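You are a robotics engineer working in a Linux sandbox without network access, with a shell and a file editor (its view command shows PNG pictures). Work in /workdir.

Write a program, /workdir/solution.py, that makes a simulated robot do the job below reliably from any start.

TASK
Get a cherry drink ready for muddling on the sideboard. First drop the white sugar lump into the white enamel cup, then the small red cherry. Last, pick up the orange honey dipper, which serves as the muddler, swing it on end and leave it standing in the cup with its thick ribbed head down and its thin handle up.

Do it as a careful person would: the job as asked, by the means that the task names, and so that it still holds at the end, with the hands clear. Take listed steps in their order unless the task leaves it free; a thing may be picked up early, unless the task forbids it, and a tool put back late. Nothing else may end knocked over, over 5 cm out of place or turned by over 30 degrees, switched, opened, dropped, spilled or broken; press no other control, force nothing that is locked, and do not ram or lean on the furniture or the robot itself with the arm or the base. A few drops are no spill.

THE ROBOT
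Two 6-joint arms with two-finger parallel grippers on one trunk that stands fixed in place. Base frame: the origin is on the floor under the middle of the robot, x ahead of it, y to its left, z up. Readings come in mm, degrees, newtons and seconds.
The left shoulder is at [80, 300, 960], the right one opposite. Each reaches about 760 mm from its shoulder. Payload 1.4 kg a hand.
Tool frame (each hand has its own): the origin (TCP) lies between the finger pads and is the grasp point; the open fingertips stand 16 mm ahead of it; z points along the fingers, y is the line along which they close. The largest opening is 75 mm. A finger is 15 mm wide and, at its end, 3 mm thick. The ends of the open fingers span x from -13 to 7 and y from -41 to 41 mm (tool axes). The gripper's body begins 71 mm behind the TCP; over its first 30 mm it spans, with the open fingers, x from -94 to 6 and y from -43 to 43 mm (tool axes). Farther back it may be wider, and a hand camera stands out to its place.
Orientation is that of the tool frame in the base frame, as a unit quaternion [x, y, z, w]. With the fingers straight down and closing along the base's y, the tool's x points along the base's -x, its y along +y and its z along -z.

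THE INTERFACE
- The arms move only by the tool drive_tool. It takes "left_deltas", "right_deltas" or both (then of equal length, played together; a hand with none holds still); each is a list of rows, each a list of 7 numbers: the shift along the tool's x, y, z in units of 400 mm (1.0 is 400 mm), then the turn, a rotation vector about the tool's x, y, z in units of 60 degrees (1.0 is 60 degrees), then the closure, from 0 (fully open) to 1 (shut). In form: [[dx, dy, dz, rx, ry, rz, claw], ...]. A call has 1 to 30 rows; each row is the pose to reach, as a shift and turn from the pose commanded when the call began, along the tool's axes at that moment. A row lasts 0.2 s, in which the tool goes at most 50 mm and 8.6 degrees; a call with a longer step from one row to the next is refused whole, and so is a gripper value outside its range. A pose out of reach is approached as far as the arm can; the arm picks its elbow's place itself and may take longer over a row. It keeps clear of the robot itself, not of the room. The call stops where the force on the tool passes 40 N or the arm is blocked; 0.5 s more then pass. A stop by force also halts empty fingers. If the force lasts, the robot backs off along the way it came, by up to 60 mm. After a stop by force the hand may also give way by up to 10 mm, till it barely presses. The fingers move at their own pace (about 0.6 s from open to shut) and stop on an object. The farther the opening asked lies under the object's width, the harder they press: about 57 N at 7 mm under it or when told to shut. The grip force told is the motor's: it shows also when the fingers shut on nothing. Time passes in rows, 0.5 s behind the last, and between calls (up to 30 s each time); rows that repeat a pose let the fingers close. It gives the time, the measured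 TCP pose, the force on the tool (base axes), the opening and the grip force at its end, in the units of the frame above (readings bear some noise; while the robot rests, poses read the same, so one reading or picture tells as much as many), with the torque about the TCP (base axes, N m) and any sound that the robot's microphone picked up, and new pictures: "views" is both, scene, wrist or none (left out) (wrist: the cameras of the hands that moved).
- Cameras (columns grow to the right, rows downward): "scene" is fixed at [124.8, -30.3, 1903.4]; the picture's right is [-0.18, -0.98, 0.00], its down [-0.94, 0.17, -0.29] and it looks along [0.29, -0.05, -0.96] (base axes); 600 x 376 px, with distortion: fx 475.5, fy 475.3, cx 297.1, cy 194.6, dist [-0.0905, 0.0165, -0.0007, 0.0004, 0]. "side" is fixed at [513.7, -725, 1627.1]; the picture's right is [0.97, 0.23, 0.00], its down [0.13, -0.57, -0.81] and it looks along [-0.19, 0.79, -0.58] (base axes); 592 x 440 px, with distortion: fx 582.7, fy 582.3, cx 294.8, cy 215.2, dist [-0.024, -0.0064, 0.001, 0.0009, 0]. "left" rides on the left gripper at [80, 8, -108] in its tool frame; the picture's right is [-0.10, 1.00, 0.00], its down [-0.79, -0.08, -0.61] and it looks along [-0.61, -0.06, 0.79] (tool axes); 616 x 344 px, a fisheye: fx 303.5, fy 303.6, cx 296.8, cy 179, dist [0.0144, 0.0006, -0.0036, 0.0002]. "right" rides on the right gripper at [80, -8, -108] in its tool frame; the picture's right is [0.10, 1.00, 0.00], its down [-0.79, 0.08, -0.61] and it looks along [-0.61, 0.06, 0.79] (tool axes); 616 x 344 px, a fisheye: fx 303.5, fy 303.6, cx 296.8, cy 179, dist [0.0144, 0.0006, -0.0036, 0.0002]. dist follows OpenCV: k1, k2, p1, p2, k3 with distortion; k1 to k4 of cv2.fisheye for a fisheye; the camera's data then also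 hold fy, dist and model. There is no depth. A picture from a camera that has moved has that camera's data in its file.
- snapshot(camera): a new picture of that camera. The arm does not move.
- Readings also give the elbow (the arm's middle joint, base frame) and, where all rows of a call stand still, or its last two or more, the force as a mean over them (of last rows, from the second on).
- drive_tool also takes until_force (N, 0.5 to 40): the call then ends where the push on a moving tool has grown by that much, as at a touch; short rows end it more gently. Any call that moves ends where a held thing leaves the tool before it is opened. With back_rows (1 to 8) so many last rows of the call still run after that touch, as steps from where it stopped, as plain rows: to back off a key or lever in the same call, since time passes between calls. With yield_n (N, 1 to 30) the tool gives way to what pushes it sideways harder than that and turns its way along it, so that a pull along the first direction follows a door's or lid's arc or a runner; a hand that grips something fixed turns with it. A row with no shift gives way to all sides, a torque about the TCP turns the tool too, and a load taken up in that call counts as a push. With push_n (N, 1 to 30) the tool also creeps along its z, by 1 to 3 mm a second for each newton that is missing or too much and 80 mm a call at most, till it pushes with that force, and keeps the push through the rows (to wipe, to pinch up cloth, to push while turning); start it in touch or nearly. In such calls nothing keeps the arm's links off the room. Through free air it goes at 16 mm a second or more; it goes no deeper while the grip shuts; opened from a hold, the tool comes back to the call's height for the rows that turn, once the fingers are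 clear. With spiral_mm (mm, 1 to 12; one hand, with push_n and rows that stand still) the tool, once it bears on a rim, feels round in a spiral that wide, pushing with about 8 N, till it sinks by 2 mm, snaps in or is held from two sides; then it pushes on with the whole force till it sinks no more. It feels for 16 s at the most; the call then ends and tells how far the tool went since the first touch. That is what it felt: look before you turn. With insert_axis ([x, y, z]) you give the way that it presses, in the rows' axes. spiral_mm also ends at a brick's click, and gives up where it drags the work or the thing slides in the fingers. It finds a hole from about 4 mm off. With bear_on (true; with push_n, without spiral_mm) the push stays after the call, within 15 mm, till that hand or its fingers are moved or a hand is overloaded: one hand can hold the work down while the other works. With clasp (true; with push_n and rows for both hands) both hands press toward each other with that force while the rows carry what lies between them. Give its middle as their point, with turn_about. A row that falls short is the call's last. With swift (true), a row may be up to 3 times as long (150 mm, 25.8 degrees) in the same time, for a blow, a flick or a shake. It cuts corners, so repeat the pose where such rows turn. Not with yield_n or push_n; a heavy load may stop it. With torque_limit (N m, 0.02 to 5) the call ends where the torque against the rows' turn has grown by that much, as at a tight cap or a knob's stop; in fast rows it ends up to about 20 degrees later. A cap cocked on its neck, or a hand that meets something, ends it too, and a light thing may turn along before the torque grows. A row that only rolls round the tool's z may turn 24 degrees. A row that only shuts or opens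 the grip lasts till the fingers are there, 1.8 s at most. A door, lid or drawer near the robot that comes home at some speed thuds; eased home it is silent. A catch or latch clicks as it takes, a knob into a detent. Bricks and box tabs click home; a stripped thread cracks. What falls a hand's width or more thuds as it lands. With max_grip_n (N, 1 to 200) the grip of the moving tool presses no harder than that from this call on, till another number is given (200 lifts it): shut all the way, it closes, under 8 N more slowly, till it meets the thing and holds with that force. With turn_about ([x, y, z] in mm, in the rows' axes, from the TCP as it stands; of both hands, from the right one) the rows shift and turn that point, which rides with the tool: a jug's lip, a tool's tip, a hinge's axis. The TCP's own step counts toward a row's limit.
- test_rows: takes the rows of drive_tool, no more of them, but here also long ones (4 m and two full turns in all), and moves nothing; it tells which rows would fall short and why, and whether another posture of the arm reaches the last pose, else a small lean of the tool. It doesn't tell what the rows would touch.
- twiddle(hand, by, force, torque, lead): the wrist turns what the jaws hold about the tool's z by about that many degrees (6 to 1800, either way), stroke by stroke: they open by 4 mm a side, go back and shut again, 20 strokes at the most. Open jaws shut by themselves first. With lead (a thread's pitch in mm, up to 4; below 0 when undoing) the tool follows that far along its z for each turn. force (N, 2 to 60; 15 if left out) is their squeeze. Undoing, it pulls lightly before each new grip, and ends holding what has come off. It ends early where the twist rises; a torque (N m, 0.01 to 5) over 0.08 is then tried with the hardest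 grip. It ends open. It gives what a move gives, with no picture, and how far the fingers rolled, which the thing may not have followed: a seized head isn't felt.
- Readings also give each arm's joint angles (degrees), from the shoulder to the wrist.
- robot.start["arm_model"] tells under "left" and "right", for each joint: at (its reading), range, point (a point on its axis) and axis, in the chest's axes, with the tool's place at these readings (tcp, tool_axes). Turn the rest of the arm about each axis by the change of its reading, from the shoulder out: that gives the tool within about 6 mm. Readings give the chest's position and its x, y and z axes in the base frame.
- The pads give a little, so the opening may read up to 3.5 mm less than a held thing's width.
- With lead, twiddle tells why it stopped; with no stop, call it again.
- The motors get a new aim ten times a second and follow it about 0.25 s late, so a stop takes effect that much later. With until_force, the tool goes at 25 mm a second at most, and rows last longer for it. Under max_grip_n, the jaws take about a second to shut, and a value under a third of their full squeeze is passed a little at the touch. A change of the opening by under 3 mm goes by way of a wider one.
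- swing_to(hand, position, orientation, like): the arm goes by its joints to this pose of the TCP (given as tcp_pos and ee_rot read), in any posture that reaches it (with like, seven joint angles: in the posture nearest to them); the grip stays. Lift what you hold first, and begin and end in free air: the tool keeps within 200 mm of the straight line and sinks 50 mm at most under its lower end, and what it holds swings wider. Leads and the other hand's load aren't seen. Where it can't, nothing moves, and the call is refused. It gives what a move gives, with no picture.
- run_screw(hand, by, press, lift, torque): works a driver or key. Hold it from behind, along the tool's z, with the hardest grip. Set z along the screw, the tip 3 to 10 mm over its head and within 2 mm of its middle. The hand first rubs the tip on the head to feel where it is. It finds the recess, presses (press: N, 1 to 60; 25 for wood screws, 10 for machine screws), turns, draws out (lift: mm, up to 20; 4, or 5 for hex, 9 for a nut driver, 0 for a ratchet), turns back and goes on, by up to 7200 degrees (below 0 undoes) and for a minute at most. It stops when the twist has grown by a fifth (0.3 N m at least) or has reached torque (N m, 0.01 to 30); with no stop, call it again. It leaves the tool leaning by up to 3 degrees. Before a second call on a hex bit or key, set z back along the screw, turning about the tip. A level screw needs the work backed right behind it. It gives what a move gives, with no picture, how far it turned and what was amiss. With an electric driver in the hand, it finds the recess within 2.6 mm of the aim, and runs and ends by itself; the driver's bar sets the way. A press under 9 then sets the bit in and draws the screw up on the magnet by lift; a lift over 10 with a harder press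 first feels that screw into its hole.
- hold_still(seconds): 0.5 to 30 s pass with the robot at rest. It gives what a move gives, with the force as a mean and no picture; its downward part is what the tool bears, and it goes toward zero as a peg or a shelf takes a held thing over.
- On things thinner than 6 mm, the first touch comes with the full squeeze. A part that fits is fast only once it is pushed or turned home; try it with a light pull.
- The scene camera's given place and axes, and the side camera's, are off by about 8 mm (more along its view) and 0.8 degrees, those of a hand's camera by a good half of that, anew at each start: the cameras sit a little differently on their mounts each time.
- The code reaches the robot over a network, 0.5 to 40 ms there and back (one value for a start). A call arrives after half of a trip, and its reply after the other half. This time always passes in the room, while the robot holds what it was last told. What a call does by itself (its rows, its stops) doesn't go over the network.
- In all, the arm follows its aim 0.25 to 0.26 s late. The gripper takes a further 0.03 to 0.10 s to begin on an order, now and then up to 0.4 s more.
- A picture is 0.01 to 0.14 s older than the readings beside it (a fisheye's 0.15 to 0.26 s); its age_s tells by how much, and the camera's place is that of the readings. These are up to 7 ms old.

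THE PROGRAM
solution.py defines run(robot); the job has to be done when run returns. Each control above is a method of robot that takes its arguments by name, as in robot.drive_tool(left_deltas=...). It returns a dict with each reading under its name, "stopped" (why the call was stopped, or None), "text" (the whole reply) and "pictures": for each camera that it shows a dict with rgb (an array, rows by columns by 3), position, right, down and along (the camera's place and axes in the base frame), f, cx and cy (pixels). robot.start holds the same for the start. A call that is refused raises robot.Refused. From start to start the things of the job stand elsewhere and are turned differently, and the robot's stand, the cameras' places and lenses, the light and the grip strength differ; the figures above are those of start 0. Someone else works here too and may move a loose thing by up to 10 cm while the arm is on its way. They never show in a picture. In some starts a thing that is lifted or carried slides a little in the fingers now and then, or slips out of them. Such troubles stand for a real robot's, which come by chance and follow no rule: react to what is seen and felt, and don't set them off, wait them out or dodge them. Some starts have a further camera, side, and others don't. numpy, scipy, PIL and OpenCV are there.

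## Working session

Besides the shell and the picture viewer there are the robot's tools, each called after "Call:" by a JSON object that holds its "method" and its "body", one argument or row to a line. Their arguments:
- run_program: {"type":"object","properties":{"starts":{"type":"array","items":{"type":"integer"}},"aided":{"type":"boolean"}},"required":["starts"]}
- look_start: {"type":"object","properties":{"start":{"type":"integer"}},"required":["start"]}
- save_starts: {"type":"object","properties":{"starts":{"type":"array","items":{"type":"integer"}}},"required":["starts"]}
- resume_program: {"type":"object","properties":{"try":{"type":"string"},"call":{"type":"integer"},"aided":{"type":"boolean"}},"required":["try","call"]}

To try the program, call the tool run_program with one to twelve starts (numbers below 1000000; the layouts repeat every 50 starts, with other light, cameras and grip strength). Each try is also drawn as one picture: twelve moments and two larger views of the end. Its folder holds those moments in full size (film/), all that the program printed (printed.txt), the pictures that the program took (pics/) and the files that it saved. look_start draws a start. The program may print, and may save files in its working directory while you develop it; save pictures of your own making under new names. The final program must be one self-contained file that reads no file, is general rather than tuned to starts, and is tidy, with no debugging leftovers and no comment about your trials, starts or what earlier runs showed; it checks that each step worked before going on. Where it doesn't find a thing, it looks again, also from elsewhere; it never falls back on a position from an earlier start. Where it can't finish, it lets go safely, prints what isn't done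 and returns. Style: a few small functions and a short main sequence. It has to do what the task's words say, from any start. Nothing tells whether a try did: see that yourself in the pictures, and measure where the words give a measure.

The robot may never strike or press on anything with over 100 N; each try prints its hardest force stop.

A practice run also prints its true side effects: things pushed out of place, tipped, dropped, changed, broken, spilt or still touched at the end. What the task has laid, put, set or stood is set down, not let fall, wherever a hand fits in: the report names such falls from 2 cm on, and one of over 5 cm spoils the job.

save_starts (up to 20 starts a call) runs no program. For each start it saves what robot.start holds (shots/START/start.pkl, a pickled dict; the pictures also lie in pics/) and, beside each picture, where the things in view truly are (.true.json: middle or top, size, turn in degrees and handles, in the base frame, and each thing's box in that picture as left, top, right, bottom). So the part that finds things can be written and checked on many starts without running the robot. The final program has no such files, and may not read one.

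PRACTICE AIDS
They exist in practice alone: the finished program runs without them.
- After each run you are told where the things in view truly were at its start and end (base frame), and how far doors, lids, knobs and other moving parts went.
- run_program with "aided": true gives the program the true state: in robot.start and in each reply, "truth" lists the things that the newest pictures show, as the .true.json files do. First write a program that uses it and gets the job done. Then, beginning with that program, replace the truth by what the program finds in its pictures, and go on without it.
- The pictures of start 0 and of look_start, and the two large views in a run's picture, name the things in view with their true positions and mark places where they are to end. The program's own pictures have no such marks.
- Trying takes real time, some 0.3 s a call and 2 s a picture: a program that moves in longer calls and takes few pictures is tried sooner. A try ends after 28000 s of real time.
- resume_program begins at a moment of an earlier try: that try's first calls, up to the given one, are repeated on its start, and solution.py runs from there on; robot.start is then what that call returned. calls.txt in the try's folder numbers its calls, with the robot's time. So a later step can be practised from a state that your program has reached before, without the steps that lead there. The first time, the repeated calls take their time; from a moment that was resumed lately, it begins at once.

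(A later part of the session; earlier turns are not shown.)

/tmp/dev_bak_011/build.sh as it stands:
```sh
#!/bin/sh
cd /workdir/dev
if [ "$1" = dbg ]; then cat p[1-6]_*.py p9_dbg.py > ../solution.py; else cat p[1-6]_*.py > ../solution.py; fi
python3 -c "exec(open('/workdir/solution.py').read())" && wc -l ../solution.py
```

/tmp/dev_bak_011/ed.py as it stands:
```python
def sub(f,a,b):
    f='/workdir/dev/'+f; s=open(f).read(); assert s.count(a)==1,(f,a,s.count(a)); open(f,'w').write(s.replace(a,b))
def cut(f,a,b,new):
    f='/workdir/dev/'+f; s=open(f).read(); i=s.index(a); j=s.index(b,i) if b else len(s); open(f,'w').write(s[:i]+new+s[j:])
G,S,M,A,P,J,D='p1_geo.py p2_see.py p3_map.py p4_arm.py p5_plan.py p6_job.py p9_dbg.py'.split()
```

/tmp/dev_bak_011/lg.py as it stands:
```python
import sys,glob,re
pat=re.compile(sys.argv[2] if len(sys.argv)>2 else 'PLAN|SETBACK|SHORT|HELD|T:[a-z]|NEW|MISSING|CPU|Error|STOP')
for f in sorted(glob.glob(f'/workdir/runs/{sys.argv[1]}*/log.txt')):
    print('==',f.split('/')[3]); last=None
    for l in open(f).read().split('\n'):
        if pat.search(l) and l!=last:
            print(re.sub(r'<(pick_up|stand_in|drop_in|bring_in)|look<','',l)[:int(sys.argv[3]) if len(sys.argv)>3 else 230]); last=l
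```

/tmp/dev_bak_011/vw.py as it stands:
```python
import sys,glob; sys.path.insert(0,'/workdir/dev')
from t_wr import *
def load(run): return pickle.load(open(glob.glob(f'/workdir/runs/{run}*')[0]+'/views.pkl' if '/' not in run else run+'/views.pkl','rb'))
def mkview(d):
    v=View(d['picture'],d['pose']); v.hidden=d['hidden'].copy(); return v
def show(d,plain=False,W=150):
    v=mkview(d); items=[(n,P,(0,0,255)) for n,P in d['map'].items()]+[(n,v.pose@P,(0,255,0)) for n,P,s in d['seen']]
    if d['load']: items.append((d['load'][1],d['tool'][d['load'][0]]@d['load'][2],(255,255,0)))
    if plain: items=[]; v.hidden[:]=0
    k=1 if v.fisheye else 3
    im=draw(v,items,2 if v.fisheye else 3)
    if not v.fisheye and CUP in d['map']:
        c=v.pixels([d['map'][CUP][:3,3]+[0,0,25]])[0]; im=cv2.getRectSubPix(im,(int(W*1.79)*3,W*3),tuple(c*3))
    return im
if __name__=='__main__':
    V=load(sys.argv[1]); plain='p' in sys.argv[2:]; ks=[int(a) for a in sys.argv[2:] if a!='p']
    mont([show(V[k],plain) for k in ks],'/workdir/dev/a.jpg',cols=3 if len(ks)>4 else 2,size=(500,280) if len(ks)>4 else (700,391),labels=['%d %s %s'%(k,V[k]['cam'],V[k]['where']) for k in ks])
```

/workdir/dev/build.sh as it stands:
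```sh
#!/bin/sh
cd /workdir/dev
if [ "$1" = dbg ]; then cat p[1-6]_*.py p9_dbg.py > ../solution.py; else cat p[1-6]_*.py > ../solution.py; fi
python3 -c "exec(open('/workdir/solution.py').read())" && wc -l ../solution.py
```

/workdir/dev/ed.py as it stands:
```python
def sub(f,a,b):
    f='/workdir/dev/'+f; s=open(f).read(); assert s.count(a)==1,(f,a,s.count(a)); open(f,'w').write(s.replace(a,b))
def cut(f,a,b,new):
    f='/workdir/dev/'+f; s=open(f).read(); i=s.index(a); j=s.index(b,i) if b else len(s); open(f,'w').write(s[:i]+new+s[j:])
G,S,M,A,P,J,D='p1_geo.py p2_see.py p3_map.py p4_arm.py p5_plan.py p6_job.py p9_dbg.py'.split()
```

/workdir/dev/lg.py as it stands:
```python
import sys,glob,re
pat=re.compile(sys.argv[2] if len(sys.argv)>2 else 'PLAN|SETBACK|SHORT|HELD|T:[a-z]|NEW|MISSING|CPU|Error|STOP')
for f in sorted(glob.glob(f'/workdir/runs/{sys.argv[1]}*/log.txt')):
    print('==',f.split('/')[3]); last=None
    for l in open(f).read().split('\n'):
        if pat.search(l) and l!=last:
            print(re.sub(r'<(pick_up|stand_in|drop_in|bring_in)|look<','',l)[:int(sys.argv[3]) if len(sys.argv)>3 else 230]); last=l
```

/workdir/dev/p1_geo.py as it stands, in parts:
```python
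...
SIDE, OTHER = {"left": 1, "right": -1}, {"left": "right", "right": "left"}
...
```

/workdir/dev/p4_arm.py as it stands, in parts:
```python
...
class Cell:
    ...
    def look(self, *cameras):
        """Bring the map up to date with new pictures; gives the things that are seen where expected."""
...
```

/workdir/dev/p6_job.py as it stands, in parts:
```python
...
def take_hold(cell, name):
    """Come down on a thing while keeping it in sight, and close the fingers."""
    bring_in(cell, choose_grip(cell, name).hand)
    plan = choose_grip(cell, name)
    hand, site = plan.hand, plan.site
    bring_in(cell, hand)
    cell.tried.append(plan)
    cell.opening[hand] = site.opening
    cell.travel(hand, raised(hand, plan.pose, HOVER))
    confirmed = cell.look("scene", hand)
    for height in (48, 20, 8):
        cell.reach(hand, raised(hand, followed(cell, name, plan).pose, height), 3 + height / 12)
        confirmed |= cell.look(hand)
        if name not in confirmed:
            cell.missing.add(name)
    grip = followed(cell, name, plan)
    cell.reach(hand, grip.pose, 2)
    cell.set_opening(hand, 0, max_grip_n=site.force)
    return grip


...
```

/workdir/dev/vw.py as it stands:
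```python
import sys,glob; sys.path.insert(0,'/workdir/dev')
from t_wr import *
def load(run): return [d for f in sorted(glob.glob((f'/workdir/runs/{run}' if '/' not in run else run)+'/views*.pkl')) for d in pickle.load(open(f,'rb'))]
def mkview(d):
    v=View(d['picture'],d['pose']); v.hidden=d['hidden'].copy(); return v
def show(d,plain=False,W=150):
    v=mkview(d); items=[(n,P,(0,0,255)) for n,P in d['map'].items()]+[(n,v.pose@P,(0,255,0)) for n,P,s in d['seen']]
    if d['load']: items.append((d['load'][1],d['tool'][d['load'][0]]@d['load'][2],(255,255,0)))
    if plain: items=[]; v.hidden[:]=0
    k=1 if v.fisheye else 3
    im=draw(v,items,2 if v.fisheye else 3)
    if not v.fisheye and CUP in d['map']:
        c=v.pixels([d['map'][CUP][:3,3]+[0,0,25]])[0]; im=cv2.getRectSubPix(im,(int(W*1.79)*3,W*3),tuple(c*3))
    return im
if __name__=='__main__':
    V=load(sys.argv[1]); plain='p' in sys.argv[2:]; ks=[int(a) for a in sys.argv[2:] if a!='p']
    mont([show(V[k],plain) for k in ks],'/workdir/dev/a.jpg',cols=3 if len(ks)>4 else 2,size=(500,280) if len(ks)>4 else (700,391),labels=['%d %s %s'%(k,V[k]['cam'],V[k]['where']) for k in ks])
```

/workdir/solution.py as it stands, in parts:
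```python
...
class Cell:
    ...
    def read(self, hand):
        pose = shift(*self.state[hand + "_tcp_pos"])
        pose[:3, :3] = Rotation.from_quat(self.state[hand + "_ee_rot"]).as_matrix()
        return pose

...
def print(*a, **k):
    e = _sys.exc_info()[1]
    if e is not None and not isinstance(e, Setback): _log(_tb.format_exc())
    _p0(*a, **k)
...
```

Call:
{"method": "run_program", "body": {
  "starts": [141,191,291,341],
  "aided": true
}}

```text
start 141: the program ran to its end; ended at 787 s after 747 calls; force stops 0; side effects: none; picture: runs/038_start141/film.png
truly, at the start (base frame, mm): sugar lump middle [697.0, 198.0, 896.0], turned 67.0 degrees; enamel cup middle [539.0, -72.0, 925.0], turned -76.0 degrees; cherry middle [804.0, 71.0, 900.0], turned -78.0 degrees; honey dipper middle [571.0, -186.0, 906.0], turned -39.0 degrees; boiled potato middle [586.0, -390.0, 913.0], turned 72.0 degrees; boiled potato dish middle [646.0, -390.0, 902.0], turned -90.0 degrees; boiled potato middle [646.0, -390.0, 913.0], turned 99.0 degrees; right sideboard drawer middle [638.0, -370.0, 774.0], slid to 0.0 (shut 0.0, open 256.0); left sideboard drawer middle [638.0, 170.0, 774.0], slid to 0.0 (shut 0.0, open 256.0); boiled potato middle [706.0, -390.0, 913.0], turned 81.0 degrees; ricer saucer middle [663.0, -540.0, 910.0], turned -90.0 degrees; potato ricer middle [679.0, -540.0, 983.0], turned -90.0 degrees
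truly, at the end (base frame, mm): sugar lump middle [548.0, -69.0, 900.0], turned 60.0 degrees; enamel cup middle [539.0, -72.0, 925.0], turned -76.0 degrees; cherry middle [538.0, -88.0, 905.0], turned 49.0 degrees; honey dipper middle [540.0, -61.0, 956.0], turned 127.0 degrees; boiled potato middle [586.0, -390.0, 913.0], turned 72.0 degrees; boiled potato middle [646.0, -390.0, 913.0], turned 99.0 degrees; boiled potato dish middle [646.0, -390.0, 902.0], turned -90.0 degrees
truly, parts that move: right sideboard drawer slides from 0 (shut) to 256 (open) mm: 0 at the start, 0 to 0 on the way, 0 at the end; left sideboard drawer slides from 0 (shut) to 256 (open) mm: 0 at the start, 0 to 0 on the way, 0 at the end; nutmeg drawer slides from 0 (shut) to 98 (open) mm: 0 at the start, 0 to 0 on the way, 0 at the end; bay leaf drawer slides from 0 (shut) to 98 (open) mm: 0 at the start, 0 to 0 on the way, 0 at the end; cinnamon drawer slides from 0 (shut) to 98 (open) mm: 0 at the start, 0 to 0 on the way, 0 at the end; potato ricer lever turns from 0 (shut) to 98 (open) degrees: 98 at the start, 98 to 98 on the way, 98 at the end; star anise drawer slides from 0 (shut) to 98 (open) mm: 0 at the start, 0 to 0 on the way, 0 at the end; vanilla drawer slides from 0 (shut) to 98 (open) mm: 0 at the start, 0 to 0 on the way, 0 at the end
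Trying again: the honey dipper is not where it was.
Trying again: the honey dipper is not where it was.
Trying again: the honey dipper is not where it was.
Trying again: the honey dipper is not over the cherry.
Trying again: the honey dipper is not where it was.
Trying again: the honey dipper is not where it was.
Trying again: the honey dipper is not where it was.
Trying again: the honey dipper is not where it was.

start 191: the program ran to its end; ended at 441 s after 440 calls; force stops 0; side effects: none; picture: runs/038_start191/film.png
truly, at the start (base frame, mm): sugar lump middle [697.0, 198.0, 896.0], turned 67.0 degrees; enamel cup middle [539.0, -72.0, 925.0], turned -76.0 degrees; cherry middle [804.0, 71.0, 900.0], turned -78.0 degrees; honey dipper middle [571.0, -186.0, 906.0], turned -39.0 degrees; boiled potato middle [586.0, -390.0, 913.0], turned 72.0 degrees; boiled potato dish middle [646.0, -390.0, 902.0], turned -90.0 degrees; boiled potato middle [646.0, -390.0, 913.0], turned 99.0 degrees; right sideboard drawer middle [638.0, -370.0, 774.0], slid to 0.0 (shut 0.0, open 256.0); left sideboard drawer middle [638.0, 170.0, 774.0], slid to 0.0 (shut 0.0, open 256.0); boiled potato middle [706.0, -390.0, 913.0], turned 81.0 degrees; ricer saucer middle [663.0, -540.0, 910.0], turned -90.0 degrees; potato ricer middle [679.0, -540.0, 983.0], turned -90.0 degrees
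truly, at the end (base frame, mm): sugar lump middle [553.0, -79.0, 900.0], turned 50.0 degrees; enamel cup middle [542.0, -71.0, 925.0], turned -75.0 degrees; cherry middle [524.0, -73.0, 905.0], turned -133.0 degrees; honey dipper middle [557.0, -66.0, 956.0], turned 51.0 degrees; boiled potato middle [586.0, -390.0, 913.0], turned 72.0 degrees; boiled potato middle [646.0, -390.0, 913.0], turned 99.0 degrees; boiled potato dish middle [646.0, -390.0, 902.0], turned -90.0 degrees
truly, parts that move: right sideboard drawer slides from 0 (shut) to 256 (open) mm: 0 at the start, 0 to 0 on the way, 0 at the end; left sideboard drawer slides from 0 (shut) to 256 (open) mm: 0 at the start, 0 to 0 on the way, 0 at the end; nutmeg drawer slides from 0 (shut) to 98 (open) mm: 0 at the start, 0 to 0 on the way, 0 at the end; bay leaf drawer slides from 0 (shut) to 98 (open) mm: 0 at the start, 0 to 0 on the way, 0 at the end; potato ricer lever turns from 0 (shut) to 98 (open) degrees: 98 at the start, 98 to 98 on the way, 98 at the end; star anise drawer slides from 0 (shut) to 98 (open) mm: 0 at the start, 0 to 0 on the way, 0 at the end; vanilla drawer slides from 0 (shut) to 98 (open) mm: 0 at the start, 0 to 0 on the way, 0 at the end; cinnamon drawer slides from 0 (shut) to 98 (open) mm: 0 at the start, 0 to 0 on the way, 0 at the end
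Trying again: the sugar lump is not where it was.

start 291: the program ran to its end; ended at 437 s after 420 calls; force stops 0; side effects: none; picture: runs/038_start291/film.png
truly, at the start (base frame, mm): sugar lump middle [697.0, 198.0, 896.0], turned 67.0 degrees; enamel cup middle [539.0, -72.0, 925.0], turned -76.0 degrees; cherry middle [804.0, 71.0, 900.0], turned -78.0 degrees; honey dipper middle [571.0, -186.0, 906.0], turned -39.0 degrees; boiled potato middle [586.0, -390.0, 913.0], turned 72.0 degrees; boiled potato dish middle [646.0, -390.0, 902.0], turned -90.0 degrees; boiled potato middle [646.0, -390.0, 913.0], turned 99.0 degrees; right sideboard drawer middle [638.0, -370.0, 774.0], slid to 0.0 (shut 0.0, open 256.0); left sideboard drawer middle [638.0, 170.0, 774.0], slid to 0.0 (shut 0.0, open 256.0); boiled potato middle [706.0, -390.0, 913.0], turned 81.0 degrees; ricer saucer middle [663.0, -540.0, 910.0], turned -90.0 degrees; potato ricer middle [679.0, -540.0, 983.0], turned -90.0 degrees
truly, at the end (base frame, mm): sugar lump middle [548.0, -67.0, 900.0], turned 49.0 degrees; enamel cup middle [539.0, -70.0, 925.0], turned -75.0 degrees; cherry middle [531.0, -86.0, 904.0], turned -11.0 degrees; honey dipper middle [542.0, -60.0, 956.0], turned 121.0 degrees; boiled potato middle [586.0, -390.0, 913.0], turned 72.0 degrees; boiled potato middle [646.0, -390.0, 913.0], turned 99.0 degrees; boiled potato dish middle [646.0, -390.0, 902.0], turned -90.0 degrees
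truly, parts that move: right sideboard drawer slides from 0 (shut) to 256 (open) mm: 0 at the start, 0 to 0 on the way, 0 at the end; left sideboard drawer slides from 0 (shut) to 256 (open) mm: 0 at the start, 0 to 0 on the way, 0 at the end; nutmeg drawer slides from 0 (shut) to 98 (open) mm: 0 at the start, 0 to 0 on the way, 0 at the end; bay leaf drawer slides from 0 (shut) to 98 (open) mm: 0 at the start, 0 to 0 on the way, 0 at the end; potato ricer lever turns from 0 (shut) to 98 (open) degrees: 98 at the start, 98 to 98 on the way, 98 at the end; star anise drawer slides from 0 (shut) to 98 (open) mm: 0 at the start, 0 to 0 on the way, 0 at the end; vanilla drawer slides from 0 (shut) to 98 (open) mm: 0 at the start, 0 to 0 on the way, 0 at the end; cinnamon drawer slides from 0 (shut) to 98 (open) mm: 0 at the start, 0 to 0 on the way, 0 at the end

start 341: the program ran to its end; ended at 459 s after 455 calls; force stops 0; side effects: none; picture: runs/038_start341/film.png
truly, at the start (base frame, mm): sugar lump middle [697.0, 198.0, 896.0], turned 67.0 degrees; enamel cup middle [539.0, -72.0, 925.0], turned -76.0 degrees; cherry middle [804.0, 71.0, 900.0], turned -78.0 degrees; honey dipper middle [571.0, -186.0, 906.0], turned -39.0 degrees; boiled potato middle [586.0, -390.0, 913.0], turned 72.0 degrees; boiled potato dish middle [646.0, -390.0, 902.0], turned -90.0 degrees; boiled potato middle [646.0, -390.0, 913.0], turned 99.0 degrees; right sideboard drawer middle [638.0, -370.0, 774.0], slid to 0.0 (shut 0.0, open 256.0); left sideboard drawer middle [638.0, 170.0, 774.0], slid to 0.0 (shut 0.0, open 256.0); boiled potato middle [706.0, -390.0, 913.0], turned 81.0 degrees; ricer saucer middle [663.0, -540.0, 910.0], turned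 -90.0 degrees; potato ricer middle [679.0, -540.0, 983.0], turned -90.0 degrees
truly, at the end (base frame, mm): sugar lump middle [553.0, -88.0, 900.0], turned 41.0 degrees; enamel cup middle [542.0, -81.0, 925.0], turned -74.0 degrees; cherry middle [534.0, -71.0, 904.0], turned -93.0 degrees; honey dipper middle [549.0, -90.0, 956.0], turned -145.0 degrees; boiled potato middle [586.0, -390.0, 913.0], turned 72.0 degrees; boiled potato middle [646.0, -390.0, 913.0], turned 99.0 degrees; boiled potato dish middle [646.0, -390.0, 902.0], turned -90.0 degrees
truly, parts that move: right sideboard drawer slides from 0 (shut) to 256 (open) mm: 0 at the start, 0 to 0 on the way, 0 at the end; left sideboard drawer slides from 0 (shut) to 256 (open) mm: 0 at the start, 0 to 0 on the way, 0 at the end; nutmeg drawer slides from 0 (shut) to 98 (open) mm: 0 at the start, 0 to 0 on the way, 0 at the end; bay leaf drawer slides from 0 (shut) to 98 (open) mm: 0 at the start, 0 to 0 on the way, 0 at the end; cinnamon drawer slides from 0 (shut) to 98 (open) mm: 0 at the start, 0 to 0 on the way, 0 at the end; potato ricer lever turns from 0 (shut) to 98 (open) degrees: 98 at the start, 98 to 98 on the way, 98 at the end; star anise drawer slides from 0 (shut) to 98 (open) mm: 0 at the start, 0 to 0 on the way, 0 at the end; vanilla drawer slides from 0 (shut) to 98 (open) mm: 0 at the start, 0 to 0 on the way, 0 at the end
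Trying again: the honey dipper is not where it was.
```

```bash
cd /workdir; mkdir -p dev/v2 && cp dev/p[1-6]*.py dev/v2/; python3 dev/lg.py 038_start141 'PLAN|SETBACK|MISSING|T:[a-z]|NEW' 210 | awk '/PLAN honey/{f=1} f' | grep -v 'rake<\|search<draw' | head -70
```

```text
PLAN honey dipper right relay 0 31 cost 8.3 tilt 16 bank 10 (13 46 41 75 6 52)
PLAN honey dipper right relay 0 31 cost 8.3 tilt 16 bank 10 (14 47 40 76 6 52)
#140 view37 scene carry_to_place<set_down T:hon(534 -200 1001 18 979)
   MISSING {'cherry'}
PLAN honey dipper right direct 61 9.4 cost 5.9 tilt -12 bank 25 (-2 34 70 52 -13 87)
#167 view45 right take_hold T:hon(617 -240 906 0 890) | Rhon e53.6 s0.78 NEW(622 -216)
SETBACK the honey dipper is not where it was
PLAN honey dipper right relay 61 9.4 cost 17.2 tilt 24 bank 20 (6 53 31 78 25 95)
#191 view51 scene carry_to_place<set_down T:hon(562 -213 1042 31 1013)
PLAN honey dipper right direct 61 9.4 cost 9.5 tilt -12 bank 35 (-4 33 75 36 -11 91)
#231 view62 scene carry_to_place<set_down T:hon(603 -104 1027 88 976)
#233 view63 left carry_to_place<set_down T:hon(602 -104 1027 88 976)
PLAN honey dipper left direct 61 9.4 cost 3.2 tilt 72 bank 0 (-31 56 38 14 -1 -0)
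SETBACK the honey dipper is not where it was
PLAN honey dipper left direct 61 9.4 cost 6.2 tilt 72 bank 0 (-31 56 38 14 -1 -0)
SETBACK the honey dipper is not where it was
PLAN honey dipper left direct 61 9.4 cost 7.5 tilt 72 bank 0 (-24 66 19 28 34 13)
#337 view91 scene carry_to_place<set_down T:hon(654 211 1030 90 979)
PLAN honey dipper left direct 61 9.4 cost 4.3 tilt 56 bank 0 (-8 58 21 45 2 1)
SETBACK the honey dipper is not over the cherry
#448 view117 scene carry_to_place<set_down T:hon(662 215 1034 90 982)
PLAN honey dipper left direct 61 9.4 cost 6.3 tilt 76 bank 0 (-7 49 54 0 3 1)
#492 view128 scene carry_to_place<set_down T:hon(624 181 1030 90 980)
PLAN honey dipper left direct 61 9.4 cost 1.5 tilt 56 bank 0 (-15 53 31 43 -21 -15)
#529 view138 left take_hold T: | Lhon e9.6 s0.80 NEW(673 176) | Lche e3.7 s0.79
SETBACK the honey dipper is not where it was
PLAN honey dipper left direct 61 9.4 cost 6.3 tilt 76 bank 0 (-9 37 76 -9 11 3)
#581 view150 scene carry_to_place<set_down T:hon(654 196 1031 91 980)
PLAN cherry left direct 0 22 cost 2.5 tilt 44 bank 0 (-23 53 39 44 -6 -6)
#599 view153 scene take_hold T:hon(731 200 940 90 890)
#617 view158 scene check_cup<sight_cup T:che(528 23 1040 13 1027)
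#619 view159 left check_cup<sight_cup T:che(528 22 1040 13 1027)
#626 view161 left check_cup T:che(531 -67 980 23 965)
#637 view163 scene search<is_in_cup T:sug(548 -70 900 0 894) che(538 -88 905 66 890)
   MISSING {'cherry'}
PLAN honey dipper left direct 61 9.4 cost 0.0 tilt 68 bank 0 (-12 51 44 19 -20 -9)
SETBACK the honey dipper is not where it was
PLAN honey dipper left direct 61 9.4 cost 0.4 tilt 76 bank 0 (-17 57 39 14 -45 -14)
SETBACK the honey dipper is not where it was
PLAN honey dipper left direct 61 9.4 cost 3.0 tilt 68 bank 0 (-12 51 44 19 -20 -9)
SETBACK the honey dipper is not where it was
PLAN honey dipper left direct 61 9.4 cost 3.4 tilt 76 bank 0 (-7 46 61 -2 3 1)
#714 view189 scene check_cup<sight_cup T:hon(509 38 1038 89 989)
#724 view192 left check_cup T:hon(536 -69 1029 91 978)
#739 view194 scene search<is_in_cup T:sug(548 -69 900 0 894) hon(540 -61 956 90 906)
   MISSING {'honey dipper'}
```

```bash
cd /workdir && awk '/PLAN honey dipper left direct 61 9.4 cost 3.2/{f=1} f' runs/038_start141/log.txt | grep 'view\|PLAN\|SETBACK\|MISS' | head -22 | cut -c1-190; echo ...; awk '/PLAN honey dipper left direct 61 9.4 cost 0.0 tilt 68/{f=1} f' runs/038_start141/log.txt | grep 'view\|PLAN\|SETBACK\|MISS' | head -32 | cut -c1-190
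```

```text
PLAN honey dipper left direct 61 9.4 cost 3.2 tilt 72 bank 0 (-31 56 38 14 -1 -0)
PLAN honey dipper left direct 61 9.4 cost 3.2 tilt 72 bank 0 (-31 56 38 14 -1 -0)
#255 view68 scene look<take_hold<pick_up T:
#257 view69 left look<take_hold<pick_up T: | Scup e1.1 s0.97 | Sche e0.2 s0.50
#260 view70 left look<take_hold<pick_up T:
SETBACK the honey dipper is not where it was
#264 view71 scene look<search<draw_nearer T:
#266 view72 left look<search<draw_nearer T:
#268 view73 right look<search<draw_nearer T: side(-0.9 0.5) | Scup e0.1 s1.00 | Shon e1.2 s1.00 | Sche e0.4 s0.60 | Lcup e1.5 s1.00 | Lhon e4.4 s0.92 | Lche e2.5 s0.90 | Rcup e1.8 s1.00 | Rh
PLAN honey dipper left direct 61 9.4 cost 6.2 tilt 72 bank 0 (-31 56 38 14 -1 -0)
PLAN honey dipper left direct 61 9.4 cost 6.2 tilt 72 bank 0 (-31 56 38 14 -1 -0)
#271 view74 scene look<take_hold<pick_up T:
#273 view75 left look<take_hold<pick_up T: | Scup e1.0 s0.94 | Sche e1.0 s0.75
#276 view76 left look<take_hold<pick_up T:
SETBACK the honey dipper is not where it was
#280 view77 scene look<search<draw_nearer T:
#282 view78 left look<search<draw_nearer T:
#284 view79 right look<search<draw_nearer T: side(-0.9 0.5) | Scup e0.2 s1.00 | Shon e1.3 s1.00 | Sche e0.6 s0.90 | Lcup e1.1 s0.99 | Lhon e4.1 s0.81 | Lche e2.7 s0.85 | Rcup e1.6 s0.97 | Rh
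PLAN honey dipper left direct 61 9.4 cost 7.5 tilt 72 bank 0 (-24 66 19 28 34 13)
PLAN honey dipper left direct 61 9.4 cost 7.5 tilt 72 bank 0 (-24 66 19 28 34 13)
#287 view80 scene look<take_hold<pick_up T:
#289 view81 left look<take_hold<pick_up T: side(-0.9 0.5) | Scup e0.2 s1.00 | Shon e1.4 s0.88 | Sche e0.6 s0.55
...
PLAN honey dipper left direct 61 9.4 cost 0.0 tilt 68 bank 0 (-12 51 44 19 -20 -9)
PLAN honey dipper left direct 61 9.4 cost 0.0 tilt 68 bank 0 (-12 51 44 19 -20 -9)
#644 view166 scene look<take_hold<pick_up T:
#646 view167 left look<take_hold<pick_up T: side(-0.0 -1.0) | Scup e0.1 s1.00
#649 view168 left look<take_hold<pick_up T:
SETBACK the honey dipper is not where it was
#653 view169 scene look<search T:
#655 view170 left look<search T:
#657 view171 right look<search T: side(-0.0 -1.0) | Scup e0.1 s1.00 | Shon e0.4 s1.00 | Lcup e1.2 s0.96 | Lhon e3.9 s0.90 | Rcup e0.6 s0.97 | Rhon e1.4 s0.95
PLAN honey dipper left direct 61 9.4 cost 0.4 tilt 76 bank 0 (-17 57 39 14 -45 -14)
PLAN honey dipper left direct 61 9.4 cost 0.4 tilt 76 bank 0 (-17 57 39 14 -45 -14)
#660 view172 scene look<take_hold<pick_up T:
#662 view173 left look<take_hold<pick_up T: side(-0.0 -1.0) | Scup e0.2 s1.00
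#665 view174 left look<take_hold<pick_up T:
SETBACK the honey dipper is not where it was
#669 view175 scene look<search T:
#671 view176 left look<search T:
#673 view177 right look<search T: side(-0.0 -1.0) | Scup e0.1 s1.00 | Shon e0.3 s1.00 | Lcup e1.1 s0.96 | Lhon e1.0 s0.92 | Rcup e0.3 s1.00 | Rhon e1.5 s0.90
PLAN honey dipper left direct 61 9.4 cost 3.0 tilt 68 bank 0 (-12 51 44 19 -20 -9)
PLAN honey dipper left direct 61 9.4 cost 3.0 tilt 68 bank 0 (-12 51 44 19 -20 -9)
#676 view178 scene look<take_hold<pick_up T:
#678 view179 left look<take_hold<pick_up T: side(0.0 -1.0) | Scup e0.1 s1.00
#681 view180 left look<take_hold<pick_up T:
SETBACK the honey dipper is not where it was
#685 view181 scene look<search T:
#687 view182 left look<search T:
#689 view183 right look<search T: side(-0.0 -1.0) | Scup e0.1 s1.00 | Shon e0.3 s1.00 | Lcup e0.2 s1.00 | Lhon e0.7 s0.88 | Rcup e0.1 s1.00 | Rhon e1.4 s0.88
PLAN honey dipper left direct 61 9.4 cost 3.4 tilt 76 bank 0 (-7 46 61 -2 3 1)
PLAN honey dipper left direct 61 9.4 cost 3.4 tilt 76 bank 0 (-7 46 61 -2 3 1)
#692 view184 scene look<take_hold<pick_up T:
#694 view185 left look<take_hold<pick_up T: side(-0.0 -1.0) | Scup e0.1 s1.00 | Shon e0.4 s0.93
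#698 view186 left look<take_hold<pick_up T:
```

```bash
cd /workdir && python3 dev/vw.py 038_start141 69 70 167 168 185 186 >/dev/null
```

```text
(no output)
```

View /workdir/dev/a.jpg

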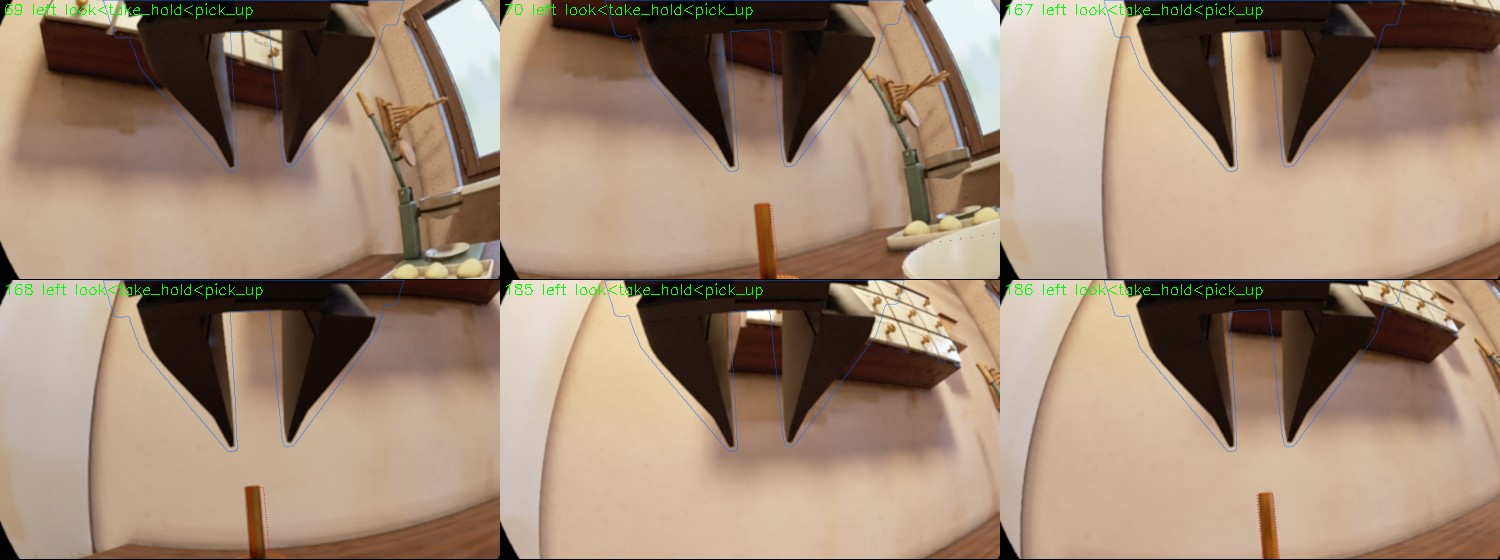

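```bash
cd /workdir && python3 - <<'E'
import sys; sys.path.insert(0,'/workdir/dev')
from ed import *
sub(J,'''    confirmed = cell.look("scene", hand)
    for height in (48, 20, 8):
''','''    confirmed = cell.look("scene", hand)
    if name not in confirmed:
        confirmed = cell.look(OTHER[hand])
    for height in (48, 20, 8):
''')
E
sh dev/build.sh dbg; cat dev/t_chain.py; nproc
```

```text
1552 ../solution.py
"""planner-only relay chain for the dipper on disturbed layouts. usage: t_chain.py file seeds"""
import sys,time,json,glob,numpy as np,os
os.environ['OMP_NUM_THREADS']=os.environ['OPENBLAS_NUM_THREADS']='1'
exec(open(sys.argv[1]).read().split('# ======== development')[0])
R=np.load('/workdir/dev/layouts.npy')
YAW={40:7,41:-39,42:149,43:104,44:-67,45:40,46:-16,47:-37,48:-152,49:34}
for k in range(40):
    for f in glob.glob(f'/workdir/shots/{k}/pics/*.true.json'):
        for t in json.load(open(f))['things']:
            if t['name']=='honey dipper': YAW[k]=t['yaw']
import pickle
START=pickle.load(open('/workdir/shots/0/start.pkl','rb'))
class Rb: start=START
def make(k,seed):
    rng=np.random.default_rng(seed*100+k); row=R[k]; off=row[1:3]
    for _ in range(500):
        cup,dip,yaw=row[5:7].copy(),row[9:11].copy(),YAW[k]
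        if seed:
            mv=lambda:rng.uniform(50,100)*np.array([np.cos(a:=rng.uniform(0,6.283)),np.sin(a)])
            if seed%3==0: cup+=mv()
            else: dip+=mv(); yaw+=rng.uniform(-180,180)*(seed%3==2)
        D=shift(*dip,906)@turn('z',yaw)@turn('y',90)@shift(z=-24); pts=apply(D,SURFACES[DIPPER])
        if pts[:,0].min()>305+off[0] and cup[0]>335+off[0] and pts[:,1].min()>-240+off[1] and np.linalg.norm(pts[:,:2]-cup,axis=1).min()>45 and pts[:,0].max()<740+off[0]: break
    cell=Cell(Rb); cell.front=297+off[0]
    cell.pale=(abs(CELLS[...,0]-446-off[0])<100)&(abs(CELLS[...,1]+282-off[1])<52)|(abs(CELLS[...,0]-470-off[0])<70)&(abs(CELLS[...,1]+440-off[1])<70)
    cell.map.put(CUP,shift(*cup),1); cell.map.put(DIPPER,D,1)
    return cell,cup,dip,yaw
def job(a):
    k,seed=a; cell,cup,dip,yaw=make(k,seed); t=time.time(); out='LOOP'; cs=[]
    for i in range(6):
        gr=best_grip(cell,DIPPER); cell.tried.append(gr); cs.append(round(float(gr.cost),1))
        if np.isinf(gr.cost): out='NOGRIP'; break
        if gr.direct: out=str(i); break
        H=np.linalg.inv(gr.pose)@gr.thing; cell.load=Load(gr.hand,DIPPER,H,gr); del cell.map.resting[DIPPER]
        c,p=best_place(cell); cell.map.put(DIPPER,p@H if np.isfinite(c) else gr.thing,1); cell.load=None
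    return k,seed,out,cs,time.time()-t,cup.round(),dip.round(),round(wrapped(yaw))
if __name__=='__main__':
    import multiprocessing,collections
    a,b=map(int,sys.argv[2].split('-'))
    res=multiprocessing.Pool().map(job,[(k,s) for s in range(a,b+1) for k in range(50)],1)
    print(collections.Counter(r[2] for r in res),'time mean %.1f max %.1f'%(np.mean([r[4] for r in res]),max(r[4] for r in res)),'last cost mean %.2f'%np.mean([r[3][-1] for r in res if r[2].isdigit()]))
    for r in res:
        if r[2] not in '012': print(r[0],r[1],r[2],r[3],*r[5:])
2
```

```bash
cd /workdir && timeout 570 python3 dev/t_chain.py solution.py 0-6 2>&1 | tail -20 | cut -c1-200
```

```text
Counter({'1': 215, '0': 128, 'NOGRIP': 5, '2': 2}) time mean 1.4 max 2.8 last cost mean 1.94
9 0 NOGRIP [inf] [ 581. -116.] [719. -88.] -25
44 1 NOGRIP [inf] [499. -51.] [ 826. -157.] -67
44 4 NOGRIP [inf] [499. -51.] [ 812. -130.] -67
44 5 NOGRIP [inf] [499. -51.] [ 792. -235.] -109
9 6 NOGRIP [inf] [632. -47.] [719. -88.] -25
```

```bash
cd /workdir && sh dev/build.sh && awk 'length>120{print FILENAME":"NR": "length}' solution.py; grep -n -i 'debug\|trial\|start [0-9]\|layout\|pickle\|open(\|truth\|TODO' solution.py; python3 -m pyflakes solution.py 2>&1 | head; python3 - <<'E'
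import ast,re
src=open('/workdir/solution.py').read(); t=ast.parse(src)
names=[n.name for n in ast.walk(t) if isinstance(n,(ast.FunctionDef,ast.ClassDef))]+[x.id for n in t.body if isinstance(n,ast.Assign) for tt in n.targets for x in ast.walk(tt) if isinstance(x,ast.Name)]+[a.asname or a.name for n in t.body if isinstance(n,(ast.Import,ast.ImportFrom)) for a in n.names]
print('used once:',[n for n in names if len(re.findall(r'\b'+n+r'\b',src))<2])
print('longest:',sorted([(n.end_lineno-n.lineno+1,n.name) for n in ast.walk(t) if isinstance(n,ast.FunctionDef)])[-6:])
E
ls runs | grep -o 'start[0-9]*' | sed s/start// | sort -n | uniq | tr '\n' ' '
```

```text
1470 ../solution.py
1059:    trial, options = copy(cell), []
1060:    trial.map = deepcopy(cell.map)
1062:        trial.map.put(CUP, shift(*place), 1)
1063:        if place[0] > cell.front + 50 and (cup_gap(trial, surroundings(cell, CUP), hollow=False) > 6).all():
1064:            options.append((best_grip(trial, name).cost, place))
python3.13: No module named pyflakes
used once: ['run']
longest: [(21, 'stand_in'), (21, 'take_hold'), (22, 'make_way'), (24, 'handy_places'), (25, 'grips'), (29, 'look')]
0 1 2 3 4 5 6 7 8 9 10 11 12 13 14 15 16 17 18 19 20 21 22 23 24 25 26 27 28 29 30 31 32 33 34 35 36 37 38 39 40 41 42 43 44 45 46 47 48 49 53 54 55 59 60 61 66 68 71 76 87 88 91 100 101 102 103 104 105 106 107 108 109 110 112 113 114 115 116 117 118 119 120 121 122 123 124 125 126 127 128 129 130 131 132 133 134 135 141 191 241 291 341 
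```

```bash
cd /workdir && sed -i 's/\btrial\b/imagined/g' dev/p5_plan.py && sh dev/build.sh && awk 'length>120{print FILENAME":"NR": "length}' solution.py; python3 -c "
import ast;ast.parse(open('/workdir/solution.py').read())" && cp solution.py dev/final_candidate2.py && mkdir -p dev/v3 && cp dev/p[1-6]*.py dev/v3/
```

```text
1470 ../solution.py
```

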